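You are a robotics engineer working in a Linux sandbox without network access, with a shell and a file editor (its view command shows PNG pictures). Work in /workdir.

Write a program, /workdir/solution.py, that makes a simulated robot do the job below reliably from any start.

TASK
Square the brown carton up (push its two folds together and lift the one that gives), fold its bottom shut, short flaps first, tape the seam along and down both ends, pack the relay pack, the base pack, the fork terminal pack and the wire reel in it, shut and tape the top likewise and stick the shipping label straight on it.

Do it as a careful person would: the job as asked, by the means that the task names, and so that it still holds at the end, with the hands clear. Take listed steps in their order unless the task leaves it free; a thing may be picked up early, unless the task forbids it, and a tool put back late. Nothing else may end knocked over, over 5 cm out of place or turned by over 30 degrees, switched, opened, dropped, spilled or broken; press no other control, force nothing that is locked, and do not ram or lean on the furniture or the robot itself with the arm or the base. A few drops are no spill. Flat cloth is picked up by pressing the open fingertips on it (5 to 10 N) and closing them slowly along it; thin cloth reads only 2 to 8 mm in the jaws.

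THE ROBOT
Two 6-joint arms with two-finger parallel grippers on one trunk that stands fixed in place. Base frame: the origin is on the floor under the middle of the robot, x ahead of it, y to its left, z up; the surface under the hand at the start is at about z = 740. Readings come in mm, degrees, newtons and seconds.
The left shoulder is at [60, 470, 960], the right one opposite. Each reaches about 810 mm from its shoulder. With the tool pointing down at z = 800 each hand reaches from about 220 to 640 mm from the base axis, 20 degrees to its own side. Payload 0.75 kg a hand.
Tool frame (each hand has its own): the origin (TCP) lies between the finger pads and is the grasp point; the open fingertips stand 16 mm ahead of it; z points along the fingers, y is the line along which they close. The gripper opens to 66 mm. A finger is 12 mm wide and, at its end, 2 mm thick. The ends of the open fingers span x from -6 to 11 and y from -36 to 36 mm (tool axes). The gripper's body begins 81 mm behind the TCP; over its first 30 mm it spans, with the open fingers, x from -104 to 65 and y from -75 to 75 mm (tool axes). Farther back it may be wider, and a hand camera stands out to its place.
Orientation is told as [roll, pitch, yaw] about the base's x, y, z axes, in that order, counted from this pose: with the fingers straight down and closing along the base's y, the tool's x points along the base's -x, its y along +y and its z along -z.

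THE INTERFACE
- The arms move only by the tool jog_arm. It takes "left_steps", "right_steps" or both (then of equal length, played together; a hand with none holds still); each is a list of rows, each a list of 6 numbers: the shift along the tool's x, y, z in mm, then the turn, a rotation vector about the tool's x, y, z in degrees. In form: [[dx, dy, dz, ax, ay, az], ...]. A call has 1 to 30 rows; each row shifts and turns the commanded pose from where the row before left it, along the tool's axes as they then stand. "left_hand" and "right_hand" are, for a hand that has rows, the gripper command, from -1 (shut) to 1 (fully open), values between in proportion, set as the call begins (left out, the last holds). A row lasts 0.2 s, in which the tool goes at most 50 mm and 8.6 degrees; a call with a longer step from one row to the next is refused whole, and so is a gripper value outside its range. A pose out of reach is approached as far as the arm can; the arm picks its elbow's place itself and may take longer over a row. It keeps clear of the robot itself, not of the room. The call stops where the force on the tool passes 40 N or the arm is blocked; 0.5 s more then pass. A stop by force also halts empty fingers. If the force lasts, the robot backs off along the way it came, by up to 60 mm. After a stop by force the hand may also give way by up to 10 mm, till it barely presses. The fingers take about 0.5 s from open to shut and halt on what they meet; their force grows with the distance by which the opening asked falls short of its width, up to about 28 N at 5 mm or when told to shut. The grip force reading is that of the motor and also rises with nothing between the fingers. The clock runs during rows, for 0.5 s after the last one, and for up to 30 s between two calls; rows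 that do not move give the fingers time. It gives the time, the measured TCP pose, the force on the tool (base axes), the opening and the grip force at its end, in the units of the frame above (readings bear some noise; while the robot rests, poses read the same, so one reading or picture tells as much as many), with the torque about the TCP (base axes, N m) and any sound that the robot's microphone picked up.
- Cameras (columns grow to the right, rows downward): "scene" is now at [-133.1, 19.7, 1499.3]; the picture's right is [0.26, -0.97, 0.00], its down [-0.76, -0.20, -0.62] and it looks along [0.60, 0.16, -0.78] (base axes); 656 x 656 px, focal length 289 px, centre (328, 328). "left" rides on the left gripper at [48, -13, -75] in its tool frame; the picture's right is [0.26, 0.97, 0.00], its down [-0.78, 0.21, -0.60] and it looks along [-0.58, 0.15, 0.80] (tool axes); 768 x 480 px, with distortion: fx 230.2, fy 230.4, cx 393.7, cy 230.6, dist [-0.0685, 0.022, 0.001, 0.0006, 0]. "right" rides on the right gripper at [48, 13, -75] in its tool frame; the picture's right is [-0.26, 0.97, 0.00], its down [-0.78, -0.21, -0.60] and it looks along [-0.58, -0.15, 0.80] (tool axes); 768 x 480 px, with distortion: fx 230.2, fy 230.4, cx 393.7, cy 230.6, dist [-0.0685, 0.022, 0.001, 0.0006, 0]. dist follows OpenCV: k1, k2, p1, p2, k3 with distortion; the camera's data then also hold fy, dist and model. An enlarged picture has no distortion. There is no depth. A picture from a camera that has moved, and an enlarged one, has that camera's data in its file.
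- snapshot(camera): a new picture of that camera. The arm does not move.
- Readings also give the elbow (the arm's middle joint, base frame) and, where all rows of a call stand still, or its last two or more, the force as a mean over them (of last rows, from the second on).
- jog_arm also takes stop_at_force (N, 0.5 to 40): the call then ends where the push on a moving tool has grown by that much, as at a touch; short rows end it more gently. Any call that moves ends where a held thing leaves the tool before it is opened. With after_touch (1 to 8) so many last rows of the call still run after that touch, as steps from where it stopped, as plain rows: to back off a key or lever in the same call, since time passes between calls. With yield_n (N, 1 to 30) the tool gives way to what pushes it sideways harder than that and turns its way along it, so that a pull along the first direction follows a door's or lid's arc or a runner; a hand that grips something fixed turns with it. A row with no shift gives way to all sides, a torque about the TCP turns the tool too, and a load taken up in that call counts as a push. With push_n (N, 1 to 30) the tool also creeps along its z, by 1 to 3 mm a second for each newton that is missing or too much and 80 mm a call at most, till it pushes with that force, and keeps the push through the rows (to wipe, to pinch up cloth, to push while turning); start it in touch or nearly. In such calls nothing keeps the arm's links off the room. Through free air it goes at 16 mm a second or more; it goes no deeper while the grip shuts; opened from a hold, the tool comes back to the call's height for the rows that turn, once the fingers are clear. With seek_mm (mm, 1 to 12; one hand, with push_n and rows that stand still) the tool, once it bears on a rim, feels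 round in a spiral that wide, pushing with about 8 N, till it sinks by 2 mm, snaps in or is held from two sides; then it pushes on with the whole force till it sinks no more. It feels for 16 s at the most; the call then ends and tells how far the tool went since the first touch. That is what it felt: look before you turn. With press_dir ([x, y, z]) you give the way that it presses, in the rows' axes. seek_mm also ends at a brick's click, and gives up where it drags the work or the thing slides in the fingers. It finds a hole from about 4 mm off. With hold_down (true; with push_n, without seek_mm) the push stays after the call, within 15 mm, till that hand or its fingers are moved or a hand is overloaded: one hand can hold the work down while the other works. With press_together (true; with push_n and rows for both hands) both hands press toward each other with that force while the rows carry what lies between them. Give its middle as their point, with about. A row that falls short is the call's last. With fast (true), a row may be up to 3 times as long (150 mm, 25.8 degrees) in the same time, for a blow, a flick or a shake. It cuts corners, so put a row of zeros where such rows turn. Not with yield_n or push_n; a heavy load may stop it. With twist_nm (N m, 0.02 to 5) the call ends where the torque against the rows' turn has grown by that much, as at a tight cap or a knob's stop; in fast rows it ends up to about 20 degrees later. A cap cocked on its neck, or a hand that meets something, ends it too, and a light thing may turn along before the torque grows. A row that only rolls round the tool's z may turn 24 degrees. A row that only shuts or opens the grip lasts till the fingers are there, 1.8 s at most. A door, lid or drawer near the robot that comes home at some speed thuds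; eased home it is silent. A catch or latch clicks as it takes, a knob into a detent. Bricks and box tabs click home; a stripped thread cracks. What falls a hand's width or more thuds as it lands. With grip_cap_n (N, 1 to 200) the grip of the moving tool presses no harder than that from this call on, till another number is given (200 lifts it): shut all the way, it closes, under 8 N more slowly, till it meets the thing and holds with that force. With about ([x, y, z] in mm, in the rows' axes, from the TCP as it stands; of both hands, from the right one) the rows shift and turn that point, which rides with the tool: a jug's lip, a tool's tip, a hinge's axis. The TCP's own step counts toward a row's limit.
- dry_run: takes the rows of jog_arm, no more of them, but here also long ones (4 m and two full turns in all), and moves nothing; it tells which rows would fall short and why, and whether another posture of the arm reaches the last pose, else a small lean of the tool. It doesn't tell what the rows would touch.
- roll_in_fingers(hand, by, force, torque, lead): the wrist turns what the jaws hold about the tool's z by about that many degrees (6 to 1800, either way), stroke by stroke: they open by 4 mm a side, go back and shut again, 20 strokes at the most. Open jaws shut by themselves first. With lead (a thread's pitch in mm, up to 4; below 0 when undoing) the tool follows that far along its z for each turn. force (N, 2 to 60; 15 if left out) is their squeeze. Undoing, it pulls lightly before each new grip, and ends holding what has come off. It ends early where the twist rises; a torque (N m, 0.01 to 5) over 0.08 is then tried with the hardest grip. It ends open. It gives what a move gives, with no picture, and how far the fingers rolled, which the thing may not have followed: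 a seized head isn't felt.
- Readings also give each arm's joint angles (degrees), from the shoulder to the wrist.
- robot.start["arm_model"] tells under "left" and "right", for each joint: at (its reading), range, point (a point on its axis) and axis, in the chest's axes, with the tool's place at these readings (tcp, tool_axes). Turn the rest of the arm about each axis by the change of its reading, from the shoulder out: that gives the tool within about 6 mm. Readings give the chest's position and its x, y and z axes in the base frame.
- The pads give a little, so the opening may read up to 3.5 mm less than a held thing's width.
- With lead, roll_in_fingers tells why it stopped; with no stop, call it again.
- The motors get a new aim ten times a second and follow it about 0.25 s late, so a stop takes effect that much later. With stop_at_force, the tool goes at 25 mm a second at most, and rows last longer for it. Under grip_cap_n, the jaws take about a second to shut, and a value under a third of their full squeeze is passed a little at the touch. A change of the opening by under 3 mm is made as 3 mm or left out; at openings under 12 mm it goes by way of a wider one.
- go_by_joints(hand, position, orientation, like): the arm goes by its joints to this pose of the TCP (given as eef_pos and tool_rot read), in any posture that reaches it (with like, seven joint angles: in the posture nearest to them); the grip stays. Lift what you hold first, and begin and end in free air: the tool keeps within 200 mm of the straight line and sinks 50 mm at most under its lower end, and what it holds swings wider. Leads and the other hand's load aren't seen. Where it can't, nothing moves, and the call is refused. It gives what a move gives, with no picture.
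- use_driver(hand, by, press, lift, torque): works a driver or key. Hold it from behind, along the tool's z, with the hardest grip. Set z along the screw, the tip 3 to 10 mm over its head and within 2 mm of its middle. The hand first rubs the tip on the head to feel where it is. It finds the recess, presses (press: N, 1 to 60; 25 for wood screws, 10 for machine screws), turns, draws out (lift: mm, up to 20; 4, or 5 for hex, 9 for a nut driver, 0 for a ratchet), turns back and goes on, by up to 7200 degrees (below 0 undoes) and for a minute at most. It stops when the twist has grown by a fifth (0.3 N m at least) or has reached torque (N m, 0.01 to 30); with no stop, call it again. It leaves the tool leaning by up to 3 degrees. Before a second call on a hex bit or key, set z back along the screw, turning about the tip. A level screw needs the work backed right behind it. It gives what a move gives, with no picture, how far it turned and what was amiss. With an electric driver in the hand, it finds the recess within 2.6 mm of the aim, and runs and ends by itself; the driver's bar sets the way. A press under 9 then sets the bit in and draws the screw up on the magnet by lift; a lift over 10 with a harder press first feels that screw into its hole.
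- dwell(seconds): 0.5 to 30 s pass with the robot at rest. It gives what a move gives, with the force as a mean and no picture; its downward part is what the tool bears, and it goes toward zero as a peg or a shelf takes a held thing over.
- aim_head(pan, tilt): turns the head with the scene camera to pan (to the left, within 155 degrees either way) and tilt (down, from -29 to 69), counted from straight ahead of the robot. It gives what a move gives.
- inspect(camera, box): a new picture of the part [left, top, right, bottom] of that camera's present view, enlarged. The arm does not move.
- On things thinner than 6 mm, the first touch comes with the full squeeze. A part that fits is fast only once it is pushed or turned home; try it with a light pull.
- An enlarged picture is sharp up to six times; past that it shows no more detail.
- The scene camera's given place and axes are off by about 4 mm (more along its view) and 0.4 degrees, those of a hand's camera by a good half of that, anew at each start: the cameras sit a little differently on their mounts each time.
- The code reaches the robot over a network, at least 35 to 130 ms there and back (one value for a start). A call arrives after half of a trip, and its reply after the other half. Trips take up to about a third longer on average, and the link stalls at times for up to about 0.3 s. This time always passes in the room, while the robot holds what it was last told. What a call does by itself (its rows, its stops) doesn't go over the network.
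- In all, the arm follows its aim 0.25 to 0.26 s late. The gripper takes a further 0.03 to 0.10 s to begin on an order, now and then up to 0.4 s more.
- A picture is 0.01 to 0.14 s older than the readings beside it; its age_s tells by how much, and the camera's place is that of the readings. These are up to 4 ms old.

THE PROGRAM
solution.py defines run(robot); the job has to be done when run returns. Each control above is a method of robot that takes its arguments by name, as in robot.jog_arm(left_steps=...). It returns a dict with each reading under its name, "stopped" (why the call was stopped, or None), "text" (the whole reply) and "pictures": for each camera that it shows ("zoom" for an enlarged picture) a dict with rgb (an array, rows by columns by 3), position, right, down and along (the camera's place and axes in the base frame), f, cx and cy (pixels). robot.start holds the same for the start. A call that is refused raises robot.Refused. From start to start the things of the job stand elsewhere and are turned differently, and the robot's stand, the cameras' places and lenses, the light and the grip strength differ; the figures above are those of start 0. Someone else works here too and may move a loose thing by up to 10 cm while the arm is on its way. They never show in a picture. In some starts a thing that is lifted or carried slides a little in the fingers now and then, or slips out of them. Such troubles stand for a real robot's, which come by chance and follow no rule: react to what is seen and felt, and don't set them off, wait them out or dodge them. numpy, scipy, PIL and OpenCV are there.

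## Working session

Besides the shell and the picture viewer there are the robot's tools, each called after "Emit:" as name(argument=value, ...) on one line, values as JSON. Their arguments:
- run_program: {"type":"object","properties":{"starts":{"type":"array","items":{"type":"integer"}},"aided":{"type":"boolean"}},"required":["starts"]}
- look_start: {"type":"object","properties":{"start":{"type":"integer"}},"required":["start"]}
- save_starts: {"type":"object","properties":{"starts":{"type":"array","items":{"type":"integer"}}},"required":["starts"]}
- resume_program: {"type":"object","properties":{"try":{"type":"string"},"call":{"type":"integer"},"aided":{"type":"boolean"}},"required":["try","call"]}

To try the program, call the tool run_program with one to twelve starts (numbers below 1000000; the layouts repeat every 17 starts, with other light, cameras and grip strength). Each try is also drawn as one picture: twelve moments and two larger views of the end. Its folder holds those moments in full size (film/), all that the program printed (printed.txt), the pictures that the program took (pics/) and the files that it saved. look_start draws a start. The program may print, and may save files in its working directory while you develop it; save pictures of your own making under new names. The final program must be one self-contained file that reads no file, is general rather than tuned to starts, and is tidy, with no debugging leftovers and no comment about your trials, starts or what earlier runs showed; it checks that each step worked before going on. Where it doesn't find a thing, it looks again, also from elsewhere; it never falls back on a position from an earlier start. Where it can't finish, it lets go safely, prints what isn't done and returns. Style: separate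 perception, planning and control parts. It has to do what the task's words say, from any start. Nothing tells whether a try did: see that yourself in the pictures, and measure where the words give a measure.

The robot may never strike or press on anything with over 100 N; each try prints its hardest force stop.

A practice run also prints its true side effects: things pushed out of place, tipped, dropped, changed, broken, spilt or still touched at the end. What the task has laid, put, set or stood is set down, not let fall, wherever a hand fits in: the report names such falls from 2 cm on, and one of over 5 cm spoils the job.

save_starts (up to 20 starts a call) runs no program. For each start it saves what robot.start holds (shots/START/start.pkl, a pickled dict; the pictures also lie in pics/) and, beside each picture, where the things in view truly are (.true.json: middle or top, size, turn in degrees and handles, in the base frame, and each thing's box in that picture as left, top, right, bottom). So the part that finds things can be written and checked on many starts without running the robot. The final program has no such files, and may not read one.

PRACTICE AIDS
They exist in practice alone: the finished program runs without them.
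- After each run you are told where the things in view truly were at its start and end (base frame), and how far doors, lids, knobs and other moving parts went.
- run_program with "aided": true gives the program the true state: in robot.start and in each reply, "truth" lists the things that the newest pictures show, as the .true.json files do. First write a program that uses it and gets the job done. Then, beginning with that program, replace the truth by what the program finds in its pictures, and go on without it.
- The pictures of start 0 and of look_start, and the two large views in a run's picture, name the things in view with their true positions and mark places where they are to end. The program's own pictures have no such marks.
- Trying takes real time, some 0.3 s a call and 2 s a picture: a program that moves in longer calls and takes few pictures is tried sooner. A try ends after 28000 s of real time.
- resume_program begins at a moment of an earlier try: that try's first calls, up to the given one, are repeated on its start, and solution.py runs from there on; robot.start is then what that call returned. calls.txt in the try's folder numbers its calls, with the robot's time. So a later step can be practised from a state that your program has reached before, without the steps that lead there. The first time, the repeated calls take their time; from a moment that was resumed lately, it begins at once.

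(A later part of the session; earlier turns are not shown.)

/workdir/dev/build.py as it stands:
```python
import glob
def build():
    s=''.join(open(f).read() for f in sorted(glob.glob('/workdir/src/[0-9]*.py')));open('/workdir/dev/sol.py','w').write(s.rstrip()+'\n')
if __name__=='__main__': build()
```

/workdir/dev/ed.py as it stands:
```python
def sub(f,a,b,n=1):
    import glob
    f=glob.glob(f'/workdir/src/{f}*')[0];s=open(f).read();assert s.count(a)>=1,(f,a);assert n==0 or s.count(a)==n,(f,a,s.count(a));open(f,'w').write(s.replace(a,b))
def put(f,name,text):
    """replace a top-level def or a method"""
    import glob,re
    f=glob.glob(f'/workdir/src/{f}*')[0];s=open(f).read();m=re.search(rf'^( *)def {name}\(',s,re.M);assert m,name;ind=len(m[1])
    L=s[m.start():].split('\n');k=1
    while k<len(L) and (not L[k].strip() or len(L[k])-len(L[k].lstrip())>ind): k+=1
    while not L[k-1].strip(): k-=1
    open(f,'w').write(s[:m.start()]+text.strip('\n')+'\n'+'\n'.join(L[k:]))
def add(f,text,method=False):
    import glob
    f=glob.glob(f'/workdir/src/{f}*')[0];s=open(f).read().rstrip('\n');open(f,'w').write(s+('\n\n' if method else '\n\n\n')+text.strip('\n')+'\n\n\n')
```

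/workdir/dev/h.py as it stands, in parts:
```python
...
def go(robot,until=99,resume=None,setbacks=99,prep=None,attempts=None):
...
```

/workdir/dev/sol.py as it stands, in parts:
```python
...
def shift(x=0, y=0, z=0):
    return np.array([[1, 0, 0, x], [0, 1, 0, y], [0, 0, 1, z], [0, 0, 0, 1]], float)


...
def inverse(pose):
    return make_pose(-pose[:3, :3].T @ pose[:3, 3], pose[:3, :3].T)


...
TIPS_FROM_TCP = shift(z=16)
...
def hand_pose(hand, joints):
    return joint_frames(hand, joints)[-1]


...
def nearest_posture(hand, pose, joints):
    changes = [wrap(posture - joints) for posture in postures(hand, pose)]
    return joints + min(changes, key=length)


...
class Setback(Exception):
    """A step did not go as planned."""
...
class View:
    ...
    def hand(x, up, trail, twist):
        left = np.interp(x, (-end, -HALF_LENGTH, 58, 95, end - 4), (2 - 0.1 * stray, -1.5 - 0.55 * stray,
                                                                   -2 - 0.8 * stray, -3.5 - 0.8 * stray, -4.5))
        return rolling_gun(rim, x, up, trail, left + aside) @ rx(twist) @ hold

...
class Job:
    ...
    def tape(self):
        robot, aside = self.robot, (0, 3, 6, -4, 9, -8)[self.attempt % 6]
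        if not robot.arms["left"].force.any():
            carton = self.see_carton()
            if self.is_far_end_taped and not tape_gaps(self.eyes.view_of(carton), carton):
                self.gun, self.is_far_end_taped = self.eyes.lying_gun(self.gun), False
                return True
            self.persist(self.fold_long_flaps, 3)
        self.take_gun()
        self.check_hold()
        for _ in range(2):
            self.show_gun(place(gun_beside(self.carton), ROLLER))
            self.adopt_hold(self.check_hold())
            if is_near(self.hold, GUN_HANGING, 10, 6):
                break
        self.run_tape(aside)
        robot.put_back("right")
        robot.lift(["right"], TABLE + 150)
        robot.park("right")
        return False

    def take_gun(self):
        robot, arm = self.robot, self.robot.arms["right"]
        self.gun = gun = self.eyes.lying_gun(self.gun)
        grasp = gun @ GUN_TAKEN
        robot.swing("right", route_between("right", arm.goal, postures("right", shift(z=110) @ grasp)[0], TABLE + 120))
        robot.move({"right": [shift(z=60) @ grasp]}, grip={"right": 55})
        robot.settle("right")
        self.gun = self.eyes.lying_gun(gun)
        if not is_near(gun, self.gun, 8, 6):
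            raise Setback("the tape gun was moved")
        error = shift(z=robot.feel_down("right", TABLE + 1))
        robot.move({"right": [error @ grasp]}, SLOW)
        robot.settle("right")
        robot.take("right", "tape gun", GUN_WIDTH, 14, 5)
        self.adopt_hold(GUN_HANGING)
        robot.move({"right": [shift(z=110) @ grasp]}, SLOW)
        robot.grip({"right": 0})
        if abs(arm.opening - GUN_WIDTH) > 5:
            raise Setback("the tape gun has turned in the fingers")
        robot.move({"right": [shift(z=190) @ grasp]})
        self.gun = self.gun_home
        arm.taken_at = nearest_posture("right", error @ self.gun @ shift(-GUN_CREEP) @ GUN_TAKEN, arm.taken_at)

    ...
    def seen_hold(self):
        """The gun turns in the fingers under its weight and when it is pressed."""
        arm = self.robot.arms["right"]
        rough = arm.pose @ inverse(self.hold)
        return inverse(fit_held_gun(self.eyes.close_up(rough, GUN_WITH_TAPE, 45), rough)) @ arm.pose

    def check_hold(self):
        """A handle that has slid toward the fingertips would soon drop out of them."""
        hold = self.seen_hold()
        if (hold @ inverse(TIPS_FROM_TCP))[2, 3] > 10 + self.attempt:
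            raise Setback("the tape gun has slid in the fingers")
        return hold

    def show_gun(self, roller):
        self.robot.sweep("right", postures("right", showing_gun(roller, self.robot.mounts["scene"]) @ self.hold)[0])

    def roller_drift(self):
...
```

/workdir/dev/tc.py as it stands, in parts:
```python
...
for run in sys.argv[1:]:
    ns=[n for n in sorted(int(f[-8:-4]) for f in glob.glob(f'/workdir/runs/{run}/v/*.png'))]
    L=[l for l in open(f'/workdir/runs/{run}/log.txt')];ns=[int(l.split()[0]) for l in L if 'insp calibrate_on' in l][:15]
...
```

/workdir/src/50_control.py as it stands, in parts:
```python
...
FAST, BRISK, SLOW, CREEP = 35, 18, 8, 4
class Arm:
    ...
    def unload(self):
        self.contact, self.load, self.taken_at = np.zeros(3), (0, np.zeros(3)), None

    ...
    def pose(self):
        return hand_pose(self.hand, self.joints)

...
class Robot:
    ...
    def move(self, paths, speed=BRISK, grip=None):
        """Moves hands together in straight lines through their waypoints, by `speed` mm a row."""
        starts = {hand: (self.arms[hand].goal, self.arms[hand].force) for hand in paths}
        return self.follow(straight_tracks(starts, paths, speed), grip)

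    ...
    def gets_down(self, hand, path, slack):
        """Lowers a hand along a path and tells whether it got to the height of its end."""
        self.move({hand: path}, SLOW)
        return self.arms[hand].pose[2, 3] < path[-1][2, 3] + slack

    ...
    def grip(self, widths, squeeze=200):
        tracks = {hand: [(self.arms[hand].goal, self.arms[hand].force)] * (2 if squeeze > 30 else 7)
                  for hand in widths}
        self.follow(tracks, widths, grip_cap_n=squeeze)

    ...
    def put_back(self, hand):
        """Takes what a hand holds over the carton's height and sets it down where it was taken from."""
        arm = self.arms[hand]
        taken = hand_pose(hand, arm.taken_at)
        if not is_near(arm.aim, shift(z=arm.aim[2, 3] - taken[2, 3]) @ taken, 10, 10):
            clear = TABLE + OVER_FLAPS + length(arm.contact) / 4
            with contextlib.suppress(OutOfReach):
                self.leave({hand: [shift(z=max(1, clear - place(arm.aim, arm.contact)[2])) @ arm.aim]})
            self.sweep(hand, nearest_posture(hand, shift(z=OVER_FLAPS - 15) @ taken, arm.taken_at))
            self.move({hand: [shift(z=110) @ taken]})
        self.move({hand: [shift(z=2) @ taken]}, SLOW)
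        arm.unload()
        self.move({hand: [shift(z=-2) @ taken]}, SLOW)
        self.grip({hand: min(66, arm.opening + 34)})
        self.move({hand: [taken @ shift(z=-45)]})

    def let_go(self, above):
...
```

Emit:
run_program(starts=[287,288,289,290,291,292], aided=true)

```text
start 287: the program ran to its end; ended at 1173 s after 508 calls; force stops 0; side effects: spares carton back bottom is still touched; spares carton front bottom is still touched; picture: runs/134_start287/film.png
truly, at the start (base frame, mm): brown carton middle [400.0, -175.0, 742.0], turned -90.0 degrees; relay pack middle [312.0, 54.0, 759.0], turned 12.0 degrees; brown carton inside top [355.0, -175.0, 818.0], turned -90.0 degrees; base pack middle [346.0, 180.0, 757.0], turned -156.0 degrees; fork terminal pack middle [425.0, 30.0, 755.0], turned -93.0 degrees; wire reel middle [434.0, 217.0, 758.0], turned -106.0 degrees; shipping label middle [530.0, 60.0, 815.0], turned -90.0 degrees; label feeder middle [556.0, 60.0, 777.0], turned -90.0 degrees; brown carton left wall middle [400.0, -140.0, 748.0], turned to 2.0 degrees (shut 90.0, open 0.0); brown carton left bottom flap middle [315.0, -140.0, 748.0], turned to 0.0 degrees (shut 90.0, open 0.0); brown carton front bottom flap middle [311.0, -175.0, 742.0], turned to 0.0 degrees (shut 90.0, open 0.0); brown carton back wall middle [400.0, -325.0, 751.0], turned to 178.0 degrees (shut 90.0, open 0.0); brown carton back bottom flap middle [311.0, -325.0, 751.0], turned to 0.0 degrees (shut 90.0, open 0.0); brown carton left top flap middle [485.0, -140.0, 748.0], turned to 0.0 degrees (shut 90.0, open 0.0); brown carton front top flap middle [489.0, -175.0, 742.0], turned to 0.0 degrees (shut 90.0, open 0.0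); brown carton back top flap middle [489.0, -325.0, 751.0], turned to 0.0 degrees (shut 90.0, open 0.0)
truly, at the end (base frame, mm): brown carton middle [275.0, -100.0, 866.0], turned -26.0 degrees; relay pack middle [447.0, 317.0, 759.0], turned 90.0 degrees; brown carton inside top [308.0, -31.0, 911.0], turned -26.0 degrees; base pack middle [349.0, 316.0, 757.0], turned -90.0 degrees; fork terminal pack middle [538.0, 312.0, 755.0], turned -90.0 degrees; wire reel middle [270.0, 317.0, 758.0], turned -103.0 degrees; shipping label middle [530.0, 60.0, 815.0], turned -90.0 degrees; brown carton left bottom flap middle [245.0, -2.0, 911.0], turned to 92.8 degrees (shut 90.0, open 0.0); brown carton back bottom flap middle [331.0, 0.0, 918.0], turned to 89.3 degrees (shut 90.0, open 0.0); brown carton front bottom flap middle [291.0, -66.0, 917.0], turned to 90.4 degrees (shut 90.0, open 0.0); brown carton left wall middle [211.0, 17.0, 866.0], turned to 87.4 degrees (shut 90.0, open 0.0); brown carton right bottom flap middle [378.0, -64.0, 911.0], turned to 93.1 degrees (shut 90.0, open 0.0); brown carton left top flap middle [211.0, 17.0, 781.0], turned to 0.0 degrees (shut 90.0, open 0.0); brown carton right wall middle [412.0, -82.0, 866.0], turned to 87.4 degrees (shut 90.0, open 0.0); brown carton front top flap middle [275.0, -99.0, 778.0], turned to 1.5 degrees (shut 90.0, open 0.0); brown carton right top flap middle [412.0, -82.0, 782.0], turned to -0.0 degrees (shut 90.0, open 0.0)
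truly, parts that move: brown carton left wall turns from 90 (shut) to 0 (open) degrees: 2 at the start, 2 to 135 on the way, 87.4 at the end; brown carton left bottom flap turns from 90 (shut) to 0 (open) degrees: 0 at the start, 0 to 151.7 on the way, 92.8 at the end; brown carton front bottom flap turns from 90 (shut) to 0 (open) degrees: 0 at the start, -0.1 to 90.8 on the way, 90.4 at the end; brown carton back wall turns from 90 (shut) to 0 (open) degrees: 178 at the start, 45 to 178 on the way, 92.6 at the end; brown carton back bottom flap turns from 90 (shut) to 0 (open) degrees: 0 at the start, 0 to 89.7 on the way, 89.3 at the end; brown carton left top flap turns from 90 (shut) to 0 (open) degrees: 0 at the start, 0 to 0 on the way, 0 at the end; brown carton front top flap turns from 90 (shut) to 0 (open) degrees: 0 at the start, -1.3 to 5.2 on the way, 1.5 at the end; brown carton back top flap turns from 90 (shut) to 0 (open) degrees: 0 at the start, -1.6 to 1.8 on the way, -0.1 at the end
setback 265 something slipped from the fingers tape:2243 take_gun:2275 move:1722
setback 299 the tape gun is not seen as expected tape:2243 take_gun:2258 lying_gun:1898
setback 329 the tape gun is not seen as expected tape:2243 take_gun:2258 lying_gun:1898
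setback 359 the tape gun is not seen as expected tape:2243 take_gun:2258 lying_gun:1898
setback 389 the tape gun is not seen as expected tape:2243 take_gun:2258 lying_gun:1898
setback 418 the tape gun is not seen as expected tape:2243 take_gun:2258 lying_gun:1898
setback 448 the tape gun is not seen as expected tape:2243 take_gun:2258 lying_gun:1898
setback 478 the tape gun is not seen as expected tape:2243 take_gun:2258 lying_gun:1898
setback 508 the tape gun is not seen as expected tape:2243 take_gun:2258 lying_gun:1898
GAVE UP taping the bottom 
0:0, 1:82,95,107,119,131, 2:137,148, 3:149,186, 4:187,199, 5:200,220, 6:221,234, 7:235, 8:251,273,304,334,363,393,423,452,483, end 508 1104s

start 288: the program ran to its end; ended at 1265 s after 549 calls; force stops 2, the hardest at 47 N; side effects: spares carton back bottom is still touched; spares carton front bottom is still touched; spares gun is still touched; picture: runs/134_start288/film.png
truly, at the start (base frame, mm): brown carton middle [352.0, -179.0, 742.0], turned -93.0 degrees; relay pack middle [304.0, 82.0, 759.0], turned -95.0 degrees; brown carton inside top [308.0, -177.0, 818.0], turned -93.0 degrees; base pack middle [403.0, 233.0, 757.0], turned 103.0 degrees; fork terminal pack middle [414.0, 15.0, 755.0], turned 156.0 degrees; wire reel middle [525.0, 138.0, 758.0], turned -33.0 degrees; shipping label middle [514.0, 19.0, 815.0], turned -89.0 degrees; brown carton left wall middle [354.0, -144.0, 748.0], turned to 2.0 degrees (shut 90.0, open 0.0); brown carton left top flap middle [439.0, -149.0, 748.0], turned to 0.0 degrees (shut 90.0, open 0.0); brown carton front top flap middle [441.0, -184.0, 742.0], turned to 0.0 degrees (shut 90.0, open 0.0); brown carton left bottom flap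 middle [269.0, -140.0, 748.0], turned to 0.0 degrees (shut 90.0, open 0.0); brown carton front bottom flap middle [264.0, -175.0, 742.0], turned to 0.0 degrees (shut 90.0, open 0.0); brown carton back wall middle [345.0, -329.0, 751.0], turned to 178.0 degrees (shut 90.0, open 0.0); brown carton back top flap middle [433.0, -334.0, 751.0], turned to 0.0 degrees (shut 90.0, open 0.0); brown carton back bottom flap middle [256.0, -325.0, 751.0], turned to 0.0 degrees (shut 90.0, open 0.0); label feeder middle [540.0, 19.0, 777.0], turned -89.0 degrees
truly, at the end (base frame, mm): brown carton middle [281.0, -74.0, 866.0], turned -20.0 degrees; relay pack middle [449.0, 315.0, 759.0], turned -90.0 degrees; brown carton inside top [306.0, -1.0, 911.0], turned -20.0 degrees; base pack middle [281.0, 315.0, 757.0], turned 90.0 degrees; wire reel middle [364.0, 318.0, 758.0], turned -94.0 degrees; shipping label middle [514.0, 19.0, 815.0], turned -89.0 degrees; brown carton left bottom flap middle [236.0, 24.0, 904.0], turned to 104.6 degrees (shut 90.0, open 0.0); brown carton back bottom flap middle [320.0, 35.0, 917.0], turned to 90.1 degrees (shut 90.0, open 0.0); brown carton front bottom flap middle [293.0, -38.0, 916.0], turned to 91.2 degrees (shut 90.0, open 0.0); brown carton left wall middle [201.0, 36.0, 866.0], turned to 89.6 degrees (shut 90.0, open 0.0); brown carton left top flap middle [201.0, 36.0, 781.0], turned to 0.0 degrees (shut 90.0, open 0.0); brown carton right wall middle [412.0, -39.0, 866.0], turned to 89.6 degrees (shut 90.0, open 0.0); brown carton front top flap middle [281.0, -72.0, 778.0], turned to 2.0 degrees (shut 90.0, open 0.0); brown carton right top flap middle [412.0, -39.0, 782.0], turned to -0.0 degrees (shut 90.0, open 0.0);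 red tape gun middle [291.0, -229.0, 800.0], turned -36.0 degrees; label feeder middle [540.0, 19.0, 777.0], turned -89.0 degrees
truly, parts that move: brown carton left wall turns from 90 (shut) to 0 (open) degrees: 2 at the start, 2 to 135 on the way, 89.6 at the end; brown carton left top flap turns from 90 (shut) to 0 (open) degrees: 0 at the start, 0 to 0 on the way, 0 at the end; brown carton front top flap turns from 90 (shut) to 0 (open) degrees: 0 at the start, -1.2 to 4.9 on the way, 2 at the end; brown carton left bottom flap turns from 90 (shut) to 0 (open) degrees: 0 at the start, 0 to 155.9 on the way, 104.6 at the end; brown carton front bottom flap turns from 90 (shut) to 0 (open) degrees: 0 at the start, -0.1 to 91.2 on the way, 91.2 at the end; brown carton back wall turns from 90 (shut) to 0 (open) degrees: 178 at the start, 45 to 178 on the way, 90.4 at the end; brown carton back top flap turns from 90 (shut) to 0 (open) degrees: 0 at the start, -2.5 to 2.1 on the way, 0.2 at the end; brown carton back bottom flap turns from 90 (shut) to 0 (open) degrees: 0 at the start, -0.1 to 90.4 on the way, 90.1 at the end
setback 280 the tape gun has slid in the fingers tape:2244 check_hold:2294
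setback 340 the tape gun is not seen as expected tape:2243 take_gun:2258 lying_gun:1898
setback 370 the tape gun is not seen as expected tape:2243 take_gun:2258 lying_gun:1898
setback 400 the tape gun is not seen as expected tape:2243 take_gun:2258 lying_gun:1898
setback 430 the tape gun is not seen as expected tape:2243 take_gun:2258 lying_gun:1898
setback 460 the tape gun is not seen as expected tape:2243 take_gun:2258 lying_gun:1898
setback 490 the tape gun is not seen as expected tape:2243 take_gun:2258 lying_gun:1898
setback 519 the tape gun is not seen as expected tape:2243 take_gun:2258 lying_gun:1898
setback 549 the tape gun is not seen as expected tape:2243 take_gun:2258 lying_gun:1898
GAVE UP taping the bottom 
0:0, 1:82,95,109,122,136,148, 2:154,165, 3:166,200, 4:201,212, 5:213,233, 6:234,248, 7:249, 8:264,294,344,374,404,434,464,494,523, end 549 1254s

start 289: the program ran to its end; ended at 821 s after 348 calls; force stops 1, the hardest at 40 N; side effects: none; picture: runs/134_start289/film.png
truly, at the start (base frame, mm): brown carton middle [361.0, -85.0, 742.0], turned -67.0 degrees; relay pack middle [320.0, 122.0, 759.0], turned -98.0 degrees; brown carton inside top [320.0, -102.0, 818.0], turned -67.0 degrees; base pack middle [351.0, 351.0, 757.0], turned 75.0 degrees; fork terminal pack middle [435.0, 147.0, 755.0], turned -51.0 degrees; wire reel middle [389.0, 238.0, 758.0], turned 102.0 degrees; shipping label middle [569.0, 158.0, 815.0], turned -100.0 degrees; brown carton left wall middle [348.0, -52.0, 748.0], turned to 2.0 degrees (shut 90.0, open 0.0); brown carton left bottom flap middle [269.0, -85.0, 748.0], turned to 0.0 degrees (shut 90.0, open 0.0); brown carton front bottom flap middle [279.0, -119.0, 742.0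], turned to 0.0 degrees (shut 90.0, open 0.0); label feeder middle [595.0, 154.0, 777.0], turned -100.0 degrees; brown carton back wall middle [419.0, -223.0, 751.0], turned to 178.0 degrees (shut 90.0, open 0.0); brown carton back bottom flap middle [337.0, -257.0, 751.0], turned to 0.0 degrees (shut 90.0, open 0.0); brown carton left top flap middle [426.0, -20.0, 748.0], turned to 0.0 degrees (shut 90.0, open 0.0); brown carton front top flap middle [443.0, -51.0, 742.0], turned to 0.0 degrees (shut 90.0, open 0.0); brown carton back top flap middle [501.0, -189.0, 751.0], turned to 0.0 degrees (shut 90.0, open 0.0)
truly, at the end (base frame, mm): brown carton middle [314.0, -127.0, 866.0], turned -20.0 degrees; relay pack middle [392.0, 434.0, 759.0], turned -90.0 degrees; brown carton inside top [340.0, -55.0, 911.0], turned -20.0 degrees; base pack middle [351.0, 351.0, 757.0], turned 75.0 degrees; fork terminal pack middle [259.0, 416.0, 755.0], turned -89.0 degrees; wire reel middle [264.0, 320.0, 758.0], turned 102.0 degrees; shipping label middle [569.0, 158.0, 815.0], turned -100.0 degrees; red tape gun middle [466.0, -495.0, 769.0], turned 9.0 degrees
truly, parts that move: brown carton left wall turns from 90 (shut) to 0 (open) degrees: 2 at the start, 2 to 135 on the way, 87.4 at the end; brown carton left bottom flap turns from 90 (shut) to 0 (open) degrees: 0 at the start, 0 to 153.7 on the way, 93.5 at the end; brown carton front bottom flap turns from 90 (shut) to 0 (open) degrees: 0 at the start, 0 to 90.4 on the way, 90.4 at the end; brown carton back wall turns from 90 (shut) to 0 (open) degrees: 178 at the start, 45 to 178 on the way, 92.6 at the end; brown carton back bottom flap turns from 90 (shut) to 0 (open) degrees: 0 at the start, -0.6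 to 89.7 on the way, 89.7 at the end; brown carton left top flap turns from 90 (shut) to 0 (open) degrees: 0 at the start, 0 to 0 on the way, -0 at the end; brown carton front top flap turns from 90 (shut) to 0 (open) degrees: 0 at the start, -1.3 to 8.1 on the way, 0.9 at the end; brown carton back top flap turns from 90 (shut) to 0 (open) degrees: 0 at the start, -2.7 to 3.1 on the way, 1.1 at the end
setback 253 the tape gun has slid in the fingers tape:2244 check_hold:2294
DONE
0:0, 1:82,95,108,120, 2:126,136, 3:137,172, 4:173,184, 5:185,205, 6:206,220, 7:221, 8:236,266,345, end 348 787s

start 290: the program ran to its end; ended at 898 s after 390 calls; force stops 0; side effects: none; picture: runs/134_start290/film.png
truly, at the start (base frame, mm): brown carton middle [414.0, -168.0, 742.0], turned -78.0 degrees; relay pack middle [311.0, 44.0, 759.0], turned -142.0 degrees; brown carton inside top [371.0, -177.0, 818.0], turned -78.0 degrees; base pack middle [291.0, 203.0, 757.0], turned -17.0 degrees; fork terminal pack middle [425.0, 63.0, 755.0], turned -165.0 degrees; wire reel middle [409.0, 227.0, 758.0], turned 12.0 degrees; shipping label middle [531.0, 107.0, 815.0], turned -103.0 degrees; label feeder middle [557.0, 102.0, 777.0], turned -103.0 degrees; brown carton left bottom flap middle [324.0, -151.0, 748.0], turned to 0.0 degrees (shut 90.0, open 0.0); brown carton front bottom flap middle [327.0, -186.0, 742.0], turned to 0.0 degrees (shut 90.0, open 0.0); brown carton left wall middle [407.0, -134.0, 748.0], turned to 2.0 degrees (shut 90.0, open 0.0); brown carton left top flap middle [490.0, -117.0, 748.0], turned to 0.0 degrees (shut 90.0, open 0.0); brown carton back bottom flap middle [358.0, -333.0, 751.0], turned to 0.0 degrees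 (shut 90.0, open 0.0); brown carton front top flap middle [501.0, -150.0, 742.0], turned to 0.0 degrees (shut 90.0, open 0.0); brown carton back wall middle [445.0, -315.0, 751.0], turned to 178.0 degrees (shut 90.0, open 0.0)
truly, at the end (base frame, mm): brown carton middle [323.0, -133.0, 866.0], turned -17.0 degrees; relay pack middle [465.0, 385.0, 759.0], turned -91.0 degrees; brown carton inside top [346.0, -60.0, 911.0], turned -17.0 degrees; base pack middle [335.0, 382.0, 757.0], turned -90.0 degrees; fork terminal pack middle [403.0, 309.0, 755.0], turned -90.0 degrees; wire reel middle [271.0, 314.0, 758.0], turned 11.0 degrees; shipping label middle [531.0, 107.0, 815.0], turned -103.0 degrees; red tape gun middle [463.0, -507.0, 769.0], turned 13.0 degrees
truly, parts that move: brown carton left bottom flap turns from 90 (shut) to 0 (open) degrees: 0 at the start, 0 to 151.8 on the way, 92.4 at the end; brown carton front bottom flap turns from 90 (shut) to 0 (open) degrees: 0 at the start, -0.4 to 90.5 on the way, 90.4 at the end; brown carton left wall turns from 90 (shut) to 0 (open) degrees: 2 at the start, 2 to 135 on the way, 88.6 at the end; brown carton left top flap turns from 90 (shut) to 0 (open) degrees: 0 at the start, 0 to 0 on the way, 0 at the end; brown carton back bottom flap turns from 90 (shut) to 0 (open) degrees: 0 at the start, -0.2 to 90 on the way, 90 at the end; brown carton front top flap turns from 90 (shut) to 0 (open) degrees: 0 at the start, 0 to 3.7 on the way, 1.2 at the end; brown carton back wall turns from 90 (shut) to 0 (open) degrees: 178 at the start, 45 to 178 on the way, 91.4 at the end; brown carton back top flap turns from 90 (shut) to 0 (open) degrees: 0 at the start, -0.2 to 1.6 on the way, 0.2 at the end
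setback 287 the tape gun has slid in the fingers tape:2244 check_hold:2294
DONE
0:0, 1:82,95,107,119,131,143, 2:149,160,171, 3:172,208, 4:209,220, 5:221,241, 6:242,255, 7:256, 8:272,302,387, end 390 847s

start 291: the program ran to its end; ended at 899 s after 379 calls; force stops 0; side effects: none; picture: runs/134_start291/film.png
truly, at the start (base frame, mm): brown carton middle [450.0, -225.0, 742.0], turned -90.0 degrees; relay pack middle [348.0, -65.0, 759.0], turned -176.0 degrees; brown carton inside top [405.0, -225.0, 818.0], turned -90.0 degrees; base pack middle [324.0, 39.0, 757.0], turned 8.0 degrees; fork terminal pack middle [480.0, 166.0, 755.0], turned 121.0 degrees; wire reel middle [430.0, 78.0, 758.0], turned 77.0 degrees; shipping label middle [580.0, 10.0, 815.0], turned -90.0 degrees; brown carton left bottom flap middle [365.0, -190.0, 748.0], turned to 0.0 degrees (shut 90.0, open 0.0); brown carton front bottom flap middle [361.0, -225.0, 742.0], turned to 0.0 degrees (shut 90.0, open 0.0); brown carton left wall middle [450.0, -190.0, 748.0], turned to 2.0 degrees (shut 90.0, open 0.0); brown carton back bottom flap middle [361.0, -375.0, 751.0], turned to 0.0 degrees (shut 90.0, open 0.0); brown carton back wall middle [450.0, -375.0, 751.0], turned to 178.0 degrees (shut 90.0, open 0.0); brown carton left top flap middle [535.0, -190.0, 748.0], turned to 0.0 degrees (shut 90.0, open 0.0); brown carton front top flap middle [539.0, -225.0, 742.0], turned to 0.0 degrees (shut 90.0, open 0.0); brown carton back top flap middle [539.0, -375.0, 751.0], turned to 0.0 degrees (shut 90.0, open 0.0); label feeder middle [606.0, 10.0, 777.0], turned -90.0 degrees
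truly, at the end (base frame, mm): brown carton middle [332.0, -124.0, 866.0], turned -20.0 degrees; relay pack middle [555.0, 287.0, 759.0], turned -89.0 degrees; brown carton inside top [358.0, -52.0, 911.0], turned -20.0 degrees; base pack middle [461.0, 282.0, 757.0], turned 90.0 degrees; fork terminal pack middle [308.0, 285.0, 755.0], turned 90.0 degrees; wire reel middle [382.0, 279.0, 758.0], turned 76.0 degrees; shipping label middle [580.0, 10.0, 815.0], turned -90.0 degrees; red tape gun middle [474.0, -620.0, 769.0], turned 9.0 degrees
truly, parts that move: brown carton left bottom flap turns from 90 (shut) to 0 (open) degrees: 0 at the start, 0 to 156 on the way, 98.8 at the end; brown carton front bottom flap turns from 90 (shut) to 0 (open) degrees: 0 at the start, -0.3 to 90.8 on the way, 90.7 at the end; brown carton left wall turns from 90 (shut) to 0 (open) degrees: 2 at the start, 2 to 135 on the way, 88.6 at the end; brown carton back bottom flap turns from 90 (shut) to 0 (open) degrees: 0 at the start, -0.1 to 90.1 on the way, 90.1 at the end; brown carton back wall turns from 90 (shut) to 0 (open) degrees: 178 at the start, 45 to 178 on the way, 91.4 at the end; brown carton left top flap turns from 90 (shut) to 0 (open) degrees: 0 at the start, 0 to 0 on the way, 0 at the end; brown carton front top flap turns from 90 (shut) to 0 (open) degrees: 0 at the start, -1.2 to 6 on the way, 1.2 at the end; brown carton back top flap turns from 90 (shut) to 0 (open) degrees: 0 at the start, -1.9 to 2.5 on the way, 0.7 at the end
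setback 285 the tape gun has slid in the fingers tape:2244 check_hold:2294
DONE
0:0, 1:80,95,110,123,140, 2:146,154,165, 3:166,204, 4:205,217, 5:218,238, 6:239,253, 7:254, 8:270,300,376, end 379 816s

start 292: the program ran to its end; ended at 849 s after 367 calls; force stops 0; side effects: none; picture: runs/134_start292/film.png
truly, at the start (base frame, mm): brown carton middle [380.0, -163.0, 742.0], turned -78.0 degrees; relay pack middle [371.0, 99.0, 759.0], turned 137.0 degrees; brown carton inside top [336.0, -173.0, 818.0], turned -78.0 degrees; base pack middle [404.0, 235.0, 757.0], turned -19.0 degrees; fork terminal pack middle [476.0, 25.0, 755.0], turned -6.0 degrees; wire reel middle [504.0, 302.0, 758.0], turned -151.0 degrees; shipping label middle [600.0, 140.0, 815.0], turned -70.0 degrees; brown carton left bottom flap middle [289.0, -147.0, 748.0], turned to 0.0 degrees (shut 90.0, open 0.0); brown carton front bottom flap middle [293.0, -182.0, 742.0], turned to 0.0 degrees (shut 90.0, open 0.0); brown carton left wall middle [373.0, -129.0, 748.0], turned to 2.0 degrees (shut 90.0, open 0.0); brown carton left top flap middle [456.0, -111.0, 748.0], turned to 0.0 degrees (shut 90.0, open 0.0); brown carton back bottom flap middle [324.0, -328.0, 751.0], turned to 0.0 degrees (shut 90.0, open 0.0); brown carton front top flap middle [467.0, -145.0, 742.0], turned to 0.0 degrees (shut 90.0, open 0.0); brown carton back wall middle [411.0, -310.0, 751.0], turned to 178.0 degrees (shut 90.0, open 0.0); brown carton back top flap middle [498.0, -292.0, 751.0], turned to 0.0 degrees (shut 90.0, open 0.0); label feeder middle [624.0, 149.0, 777.0], turned -70.0 degrees
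truly, at the end (base frame, mm): brown carton middle [339.0, -125.0, 866.0], turned -25.0 degrees; relay pack middle [470.0, 377.0, 759.0], turned 90.0 degrees; brown carton inside top [371.0, -55.0, 911.0], turned -25.0 degrees; base pack middle [400.0, 314.0, 757.0], turned -90.0 degrees; fork terminal pack middle [557.0, 316.0, 755.0], turned -90.0 degrees; wire reel middle [314.0, 320.0, 758.0], turned -153.0 degrees; shipping label middle [600.0, 140.0, 815.0], turned -70.0 degrees; red tape gun middle [532.0, -515.0, 769.0], turned -9.0 degrees
truly, parts that move: brown carton left bottom flap turns from 90 (shut) to 0 (open) degrees: 0 at the start, 0 to 154.3 on the way, 100.1 at the end; brown carton front bottom flap turns from 90 (shut) to 0 (open) degrees: 0 at the start, -1.1 to 90.9 on the way, 90.8 at the end; brown carton left wall turns from 90 (shut) to 0 (open) degrees: 2 at the start, 2 to 135 on the way, 88.7 at the end; brown carton left top flap turns from 90 (shut) to 0 (open) degrees: 0 at the start, 0 to 0 on the way, 0 at the end; brown carton back bottom flap turns from 90 (shut) to 0 (open) degrees: 0 at the start, -1.2 to 90.3 on the way, 90.3 at the end; brown carton front top flap turns from 90 (shut) to 0 (open) degrees: 0 at the start, -1.1 to 3.6 on the way, 1 at the end; brown carton back wall turns from 90 (shut) to 0 (open) degrees: 178 at the start, 45 to 178 on the way, 91.3 at the end; brown carton back top flap turns from 90 (shut) to 0 (open) degrees: 0 at the start, 0 to 2.4 on the way, 0.8 at the end
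setback 271 the tape gun has slid in the fingers tape:2244 check_hold:2294
DONE
0:0, 1:82,95,108,123,135, 2:141,152, 3:153,186, 4:187,199, 5:200,220, 6:221,236, 7:237, 8:254,286,364, end 367 804s
```

```bash
cd /workdir; cp dev/sol_132.py solution.py; for s in 287 288 289 290 291 292; do echo $s $(grep HOLD runs/134_start$s/log.txt | sed 's/HOLD//' | tr -s ' ' | tr '\n' ' '); echo "   " $(grep DOWN runs/134_start$s/log.txt | awk '{printf "%s:%s ",$2,$3}'); done; sed -n '/SHALLOW/,/checkpoint 294/p' runs/134_start288/log.txt | sed 's/C\[[^s]*//' | cut -c1-250; echo; sed -n '/SHALLOW/,/checkpoint 266/p' runs/134_start289/log.txt | sed 's/C\[[^s]*//' | cut -c1-250
```

```text
287
    8:-1.3 11:-0.2 8:0.7 11:-0.6 8:1.3 11:0.5 8:-0.1 11:-0.1
288 [-55.2 -15. 19. ] 2244
    8:-0.2 11:-1.4 8:4.3 11:3.3 8:-0.5 11:-1.8 8:0.1 11:0.9 8:0.4 11:-0.1
289 [-52.7 -14.1 22.4] 2244 [-56. -16.5 4.3] 2244 [-54.1 -16.5 0.4] 2247 [-55. -17.6 0.1] 2247 [-55.3 -18.5 1.8] 2313 [-59.3 -18.2 1.9] 2324
    8:-0.4 11:0.8 8:-1.0 11:1.9 8:0.1 11:0.6
290 [-55.2 -14. 23.4] 2244 [-54.4 -16.4 1.2] 2244 [-57.4 -16.6 -1.5] 2247 [-58.4 -17.5 -1.6] 2247 [-55.5 -19. -4. ] 2313 [-59.3 -18.2 -4.2] 2324
    8:-0.3 11:0.2 8:0.3 11:0.2 8:0.8 11:2.8 8:-0.9 11:0.1 8:0.4 11:0.9
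291 [-53.1 -14.1 21.1] 2244 [-53.3 -16.4 0.9] 2244 [-55.5 -16.1 -2.3] 2247 [-54.5 -16.8 0. ] 2313 [-58.5 -16.4 -0.7] 2324
    8:-0.5 11:0.3 8:-0.7 11:-0.3 8:-0.1 11:0.9 8:-1.9 11:-2.4
292 [-52.6 -14.7 25.1] 2244 [-55.4 -16.8 3.6] 2244 [-54.1 -16.9 -2.4] 2247 [-54.7 -17.7 -2.5] 2247 [-57.5 -18.6 -2.3] 2313 [-61.2 -18.1 -2.2] 2324
    8:-0.8 11:0.8 8:0.2 11:-0.2 8:-0.4 11:0.1 8:-0.5 11:2.3
   SHALLOW
276 t641 jog_ take_gun:2269  r[ 386 -567   30] o22 F[0 0 0] fb=91 ft=5 kb=90 kt=-2 kw=88 lb=98 lw=88
277 t645 jog_ take_gun:2271  r[ 389 -566  124] o22 F[ 1  0 -3] rol[ 352 -377 -121] q[  8  47 -41] TRUE[ 346 -378 -148] d0 lean60/24 T60 fb=91 ft=5 kb=90 kt=-2 kw=88 lb=98 lw=88
278 t646 jog_ take_gun:2272  r[ 388 -566  124] o22 F[-4  1 -5] rol[ 351 -377 -121] q[  8  48 -41] TRUE[ 344 -378 -149] d0 lean60/24 T60 fb=91 ft=5 kb=90 kt=-2 kw=88 lb=98 lw=88
279 t648 jog_ take_gun:2275  r[ 387 -566  201] o22 F[ 3 -1 -6] rol[ 349 -377  -45] q[  7  63 -39] TRUE[ 343 -377  -72] d0 lean60/24 T60 fb=91 ft=5 kb=90 kt=-2 kw=88 lb=98 lw=88
280 t648 insp seen_hold:2288  
   fit tape gun in the hand [  4.5   0.4 -19.2   4.    4.5   1. ] 0.70 0.80
   HOLD [-55.2 -15.   19. ] 2244
SETBACK the tape gun has slid in the fingers
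281 t652 jog_ back_off:1971  r[ 387 -566  319] o22 F[ 1 -1 -4] rol[ 349 -377   72] q[  6  86 -37] TRUE[ 343 -377   46] d0 lean60/24 T59 fb=91 ft=5 kb=90 kt=-2 kw=88 lb=98 lw=88
282 t654 jog_ back_off:1971  r[ 375 -570  200] o22 F[ 2 -1 -3] rol[ 339 -383  -45] q[  7  63 -41] TRUE[ 332 -383  -74] d0 lean60/24 T60 fb=91 ft=5 kb=90 kt=-2 kw=88 lb=98 lw=88
283 t656 jog_ back_off:1971  r[ 377 -569  122] o22 F[ 1  0 -3] rol[ 341 -382 -122] q[  9  47 -43] TRUE[ 335 -383 -149] d0 lean61/23 T60 fb=91 ft=5 kb=90 kt=-2 kw=88 lb=98 lw=88
284 t660 jog_ back_off:1971  r[ 385 -574   29] o22 F[0 1 1] rol[ 353 -385 -211] q[ 14  26 -49] TRUE[ 367 -367 -153] d2 lean86/3 T90 fb=90 ft=5 kb=89 kt=-1 kw=88 lb=96 lw=88 stopped in row 17 (right hand): the force on the tool passed its limit at 40 
285 t665 jog_ back_off:1971  r[ 386 -575  309] o22 F[ 1 -1 -3] rol[ 352 -385   66] q[  7  83 -39] TRUE[ 366 -366  116] d2 lean85/5 T87 fb=90 ft=5 kb=88 kt=-1 kw=88 lb=95 lw=88
286 t667 jog_ back_off:1971  r[ 372 -570  196] o22 F[-3  2 -3] rol[ 334 -384  -53] q[  7  63 -41] TRUE[ 351 -366   -6] d1 lean82/8 T84 fb=89 ft=5 kb=88 kt=-1 kw=88 lb=95 lw=88
287 t669 jog_ back_off:1971  r[ 373 -571  116] o22 F[ 5 -3 -3] rol[ 336 -383 -133] q[  8  47 -43] TRUE[ 354 -367  -83] d1 lean83/7 T85 fb=89 ft=5 kb=88 kt=-1 kw=88 lb=95 lw=88
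288 t673 jog_ back_off:1971  r[ 377 -571   26] o22 F[ 2  0 -2] rol[ 342 -384 -217] q[ 13  27 -49] TRUE[ 358 -365 -154] d2 lean85/4 T90 fb=87 ft=4 kb=86 kw=88 lb=95 lw=88 stopped in row 16 (right hand): the force on the tool passed its limit at 47 N (
289 t675 jog_ back_off:1971  l[278 -83 192] o66 F[0 0 0] fb=87 ft=3 kb=86 kw=88 lb=95 lw=88
290 t678 jog_ back_off:1971  l[284 -61 305] o66 F[0 0 0] fb=53 ft=1 kb=53 kt=1 kw=88 lb=95 lw=88
== checkpoint 294 8

   SHALLOW
249 t581 jog_ take_gun:2269  r[ 430 -522   35] o22 F[3 0 0] fb=90 ft=8 kb=90 kt=-2 kw=87 lb=94 lw=87
250 t585 jog_ take_gun:2271  r[ 431 -521  122] o22 F[ 0  0 -6] rol[ 421 -336 -123] q[  1  46 -20] TRUE[ 414 -337 -149] d1 lean61/24 T61 fb=90 ft=8 kb=90 kt=-3 kw=87 lb=94 lw=87
251 t586 jog_ take_gun:2272  r[ 431 -521  123] o22 F[ 0  0 -5] rol[ 421 -336 -123] q[  1  47 -20] TRUE[ 412 -337 -150] d1 lean61/25 T61 fb=90 ft=8 kb=90 kt=-3 kw=87 lb=94 lw=87
252 t588 jog_ take_gun:2275  r[ 430 -521  201] o22 F[-1  0 -6] rol[ 419 -336  -46] q[  0  62 -18] TRUE[ 412 -337  -72] d1 lean61/25 T61 fb=90 ft=8 kb=90 kt=-3 kw=87 lb=94 lw=87
253 t588 insp seen_hold:2288  
   fit tape gun in the hand [  1.8   1.1 -21.4   8.1   5.4  -0.5] 0.64 0.70
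   HOLD [-52.7 -14.1  22.4] 2244
SETBACK the tape gun has slid in the fingers
254 t592 jog_ back_off:1971  r[ 430 -521  319] o22 F[-2  0 -8] rol[ 420 -337   73] q[  0  84 -17] TRUE[ 413 -338   47] d1 lean61/25 T61 fb=90 ft=8 kb=90 kt=-3 kw=87 lb=94 lw=87
255 t594 jog_ back_off:1971  r[ 418 -524  205] o22 F[-2  0 -4] rol[ 410 -344  -40] q[  0  62 -19] TRUE[ 403 -344  -66] d1 lean61/24 T61 fb=90 ft=8 kb=90 kt=-3 kw=87 lb=94 lw=87
256 t596 jog_ back_off:1971  r[ 418 -525  125] o22 F[-4  0 -5] rol[ 410 -346 -120] q[  1  46 -20] TRUE[ 402 -347 -146] d1 lean61/24 T61 fb=90 ft=8 kb=90 kt=-3 kw=87 lb=94 lw=87
257 t600 jog_ back_off:1971  r[ 427 -527   33] o22 F[-11   0  26] rol[ 422 -343 -206] q[  3  27 -23] TRUE[ 434 -331 -154] d2 lean86/3 T90 fb=90 ft=8 kb=90 kt=-2 kw=87 lb=94 lw=87
258 t601 jog_ back_off:1971  r[ 428 -527   31] o22 F[0 1 1] fb=90 ft=8 kb=89 kt=-2 kw=87 lb=94 lw=87 stopped in row 4 (right hand): the force on the tool passed its limit at 40 N (the readings are from after the stop); the commanded pose is now the m
259 t603 jog_ back_off:1971  l[284 -51 188] o66 F[0 0 1] fb=89 ft=4 kb=88 kw=88 lb=94 lw=88
260 t606 jog_ back_off:1971  l[291 -28 305] o66 F[-2  1 -2] fb=53 ft=1 kb=53 kt=2 kw=88 lb=94 lw=88
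263 t612 jog_ back_off:1971  r[ 427 -527   31] o42 F[0 0 0] ft=1
264 t616 jog_ back_off:1971  r[ 421 -526  281] o42 F[-1  1  0] 
== checkpoint 266 8
```

```bash
cd /workdir; cat > /tmp/v.py <<'E'
import sys,cv2,numpy as np,glob
tiles=[]
for a in sys.argv[1:]:
    run,n=a.split(':')
    fs=sorted(glob.glob(f'runs/{run}/v/*.png')); f=min(fs,key=lambda f:abs(int(f[-8:-4])-int(n)))
    im=cv2.imread(f); s=min(400/im.shape[1],330/im.shape[0]); im=cv2.resize(im,None,fx=s,fy=s,interpolation=cv2.INTER_AREA)
    t=np.zeros((330,400,3),np.uint8); t[:im.shape[0],:im.shape[1]]=im
    cv2.putText(t,run[-3:]+':'+f[-8:-4],(5,20),0,0.7,(0,255,255),2); tiles.append(t)
while len(tiles)%4: tiles.append(np.zeros((330,400,3),np.uint8))
cv2.imwrite('v/a.png',np.vstack([np.hstack(tiles[i:i+4]) for i in range(0,len(tiles),4)]))
E
ls runs/134_start287/v | grep png | awk -F. '$1>250 && $1<305' | tr '\n' ' '; ls runs/134_start288/v | grep png | awk -F. '$1>262 && $1<345' | tr '\n' ' '; sed -n '/SHALLOW/,/checkpoint 304/p' runs/134_start287/log.txt | sed 's/C\[[^s]*//' | cut -c1-200 | grep -E "take_gun|fit tape|SETB|lying"
```

```text
0251.png 0252.png 0255.png 0274.png 0275.png 0282.png 0289.png 0290.png 0291.png 0292.png 0295.png 0296.png 0297.png 0264.png 0265.png 0269.png 0280.png 0295.png 0296.png 0303.png 0311.png 0316.png 0317.png 0324.png 0330.png 0331.png 0332.png 0333.png 0336.png 0337.png 0338.png 262 t620 jog_ take_gun:2269  r[ 389 -590   31] o22 F[ 3 -2  0] fb=91 ft=5 kb=90 kt=-2 kw=90 lb=96 lw=90 rb=96
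263 t624 jog_ take_gun:2271  r[ 390 -590  122] o22 F[ 2  0 -5] rol[ 374 -449 -124] q[  6  46 -36] TRUE[ 363 -450 -150] d1 lean61/26 T61 fb=91 ft=5 kb=90 kt=-2 kw=90 lb=96 lw=90 rb=96
264 t625 jog_ take_gun:2272  r[ 390 -591  122] o22 F[ 2 -1 -4] rol[ 375 -449 -124] q[  5  46 -36] TRUE[ 363 -450 -150] d1 lean61/26 T61 fb=91 ft=5 kb=90 kt=-2 kw=90 lb=96 lw=90 rb=96
265 t627 jog_ take_gun:2275  r[ 393 -590  207] o0 F[-1  2  0] rol[ 379 -449  -37] q[  5  62 -34] TRUE[   3 -488  -10] d-115 lean7/14 T0 fb=91 ft=5 kb=89 kt=-2 kw=90 lb=94 lw=90 rb=94 stopped in row 7 
SETBACK something slipped from the fingers
290 t693 insp take_gun:2258  
   fit tape gun [ 356.3 -601.3  -15.3] 0.03 0.03
291 t693 insp take_gun:2258  
292 t693 insp take_gun:2258  
   fit tape gun [ 161.2 -557.5  147.9] 0.06 0.15
293 t697 aim_ take_gun:2258  fb=91 ft=2 kb=90 kw=90 lb=98 lw=90 rb=97
294 t697 snap take_gun:2258  
295 t697 insp take_gun:2258  
   fit tape gun [ 381.8 -623.8  -22.6] 0.03 0.03
296 t697 insp take_gun:2258  
297 t697 insp take_gun:2258  
   fit tape gun [ 191.8 -524.   123.3] 0.08 0.17
298 t701 aim_ take_gun:2258  
299 t701 snap take_gun:2258  
SETBACK the tape gun is not seen as expected
```

```bash
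cd /workdir; python3 /tmp/v.py 134_start287:255 134_start287:290 134_start287:291 134_start287:292 134_start288:280 134_start288:330 134_start288:332 134_start288:333; sed -n '/^290 /,/checkpoint 344/p' runs/134_start288/log.txt | sed 's/C\[[^s]*//' | cut -c1-170 | head -14
```

```text
290 t678 jog_ back_off:1971  l[284 -61 305] o66 F[0 0 0] fb=53 ft=1 kb=53 kt=1 kw=88 lb=95 lw=88
== checkpoint 294 8
295 t685 insp see_carton:2135  
   fit carton [331.2 -80.9 -17.9  87.7  90.   51.9  90.   53.9] 0.66 1.00
296 t685 insp see_carton:2135  
   fit carton [331.2 -80.9 -17.8  87.8  90.   52.1  90.   54. ] 0.71 1.00
299 t694 jog_ fold_long_flaps:2215  l[367  19 188] o66 F[-4  3  5] r[ 308 -164  221] o66 F[ 0 -1 -1] 
300 t701 jog_ fold_long_flaps:2216  l[363  17 237] o66 F[ 2  0 -2] r[ 314 -126  168] o66 F[2 4 9] 
301 t719 dwel fold_long_flaps:2218  
302 t722 jog_ fold_long_flaps:2219  l[321 -43 264] o66 F[-1  1  0] r[ 315 -127  168] o66 F[0 1 8] 
303 t722 insp fold_long_flaps:2220  
   fit carton [339.7 -25.4   0.3  87.4  90.   82.6  90.   69.2] 0.59 0.90
304 t726 jog_ fold_long_flaps:2224  l[289   1 256] o50 F[ 3 -3  1] 
305 t727 jog_ fold_long_flaps:2225  l[288   3 253] o50 F[ 2 -2 -2] 
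```

View /workdir/v/a.png

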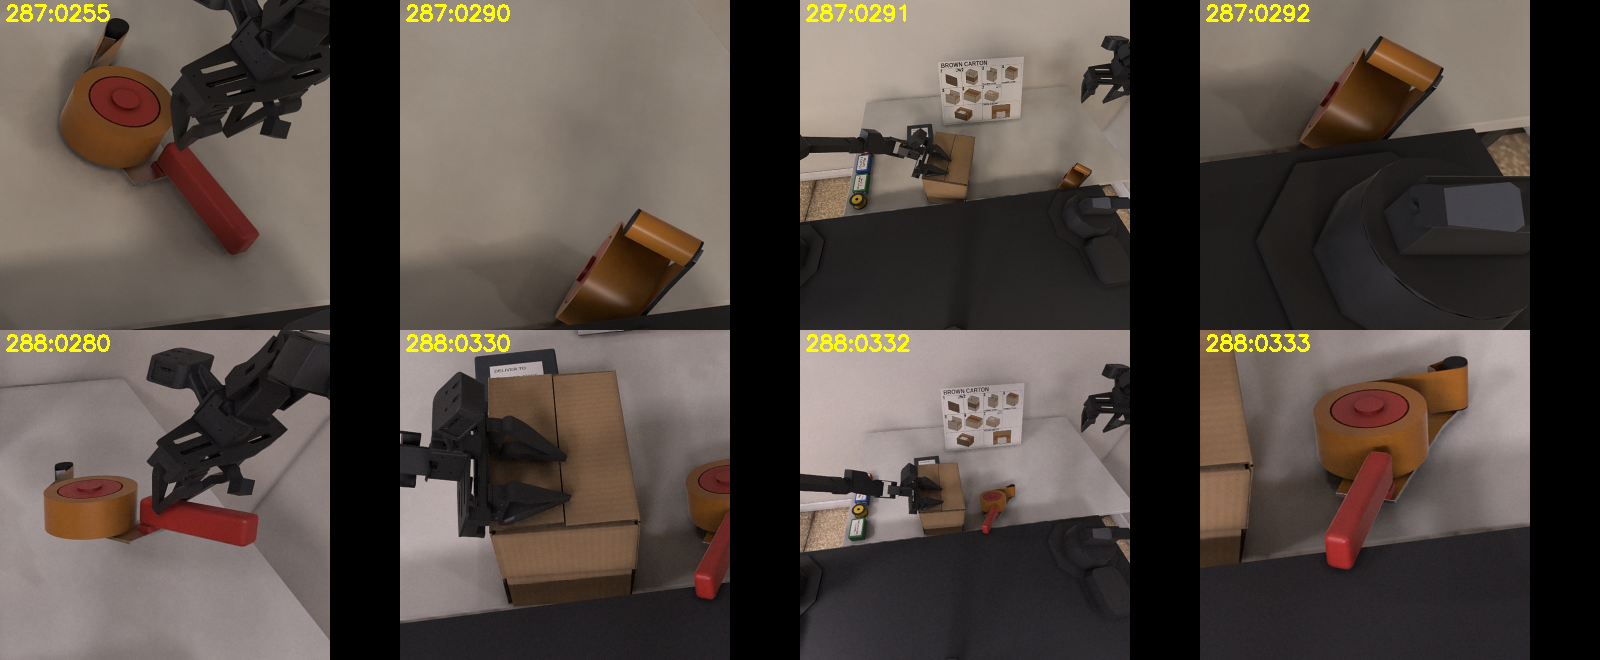

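```bash
cd /workdir; cat > /tmp/e.py <<'E'
import sys;sys.path.insert(0,'/workdir/dev')
from ed import *
sub('60','''        self.take_gun()
        self.check_hold()
''','''        self.take_gun()
''')
sub('60','''            raise Setback("the tape gun has turned in the fingers")
''','''            raise Setback("the tape gun has turned in the fingers")
        self.check_hold()
''')
put('60','check_hold','''
    def check_hold(self):
        """A handle that has slid toward the fingertips would soon drop out, and is set down that much higher."""
        arm, hold = self.robot.arms["right"], self.seen_hold()
        slide = (hold @ inverse(TIPS_FROM_TCP))[2, 3]
        if slide > 10 + self.attempt:
            arm.taken_at = nearest_posture("right", shift(z=slide) @ hand_pose("right", arm.taken_at), arm.taken_at)
            raise Setback("the tape gun has slid in the fingers")
        return hold
''')
sub('50','''        self.move({hand: [shift(z=2) @ taken]}, SLOW)
        arm.unload()
        self.move({hand: [shift(z=-2) @ taken]}, SLOW)
        self.grip({hand: min(66, arm.opening + 34)})
        self.move({hand: [taken @ shift(z=-45)]})
''','''        self.set_down(hand, taken)
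        self.grip({hand: min(66, arm.opening + 34)})
        self.move({hand: [arm.aim @ shift(z=-47)]})

    def set_down(self, hand, pose):
        """A load that has slid in the fingers is down sooner, which may stop the hand."""
        arm = self.arms[hand]
        try:
            if self.gets_down(hand, [shift(z=12) @ pose], 9):
                self.move({hand: [shift(z=2) @ pose]}, SLOW)
                arm.unload()
                self.move({hand: [shift(z=-2) @ pose]}, SLOW)
        except Setback:
            if arm.pose[2, 3] > pose[2, 3] + 35:
                raise
''')
E
python3 /tmp/e.py; python3 dev/build.py; python3 dev/lint.py; grep -h "r\[" runs/131*/log.txt runs/123*/log.txt | grep -E " (tape|back_off):" | awk '/rol/{last=$0} !/rol/&&last{print last; print; last=""}' | sed -E 's/.* r\[ *[-0-9]+ +[-0-9]+ +([-0-9]+)\].*/\1/' | paste - - | awk '$1<40{print $1-$2}' | sort -n | uniq -c
```

```text
2471 lines
      1 0
      4 1
      6 2
      9 3
     14 4
     12 5
      6 6
      5 7
      3 8
```

```bash
cd /workdir; cat > solution.py <<'E'
import sys;sys.path.insert(0,'/workdir/dev')
import h
def run(robot): h.go(robot,setbacks=8,prep=h.shallow)
E
(cd dev; timeout 500 python3 fake.py 2>&1 | tail -12 | cut -c1-200)
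```

```text
5 18.roll:2370r clr=8
6 18.roll:2370r clr=8
7 18.roll:2370r clr=8
8 18.roll:2370r clr=8
9 18.roll:2370r clr=8
10 18.roll:2370r clr=8
11 18.roll:2370r clr=8
12 18.roll:2370r clr=8
13 18.roll:2370r clr=8
14 18.roll:2370r clr=8
15 18.roll:2370r clr=8
16 18.roll:2370r clr=8
```

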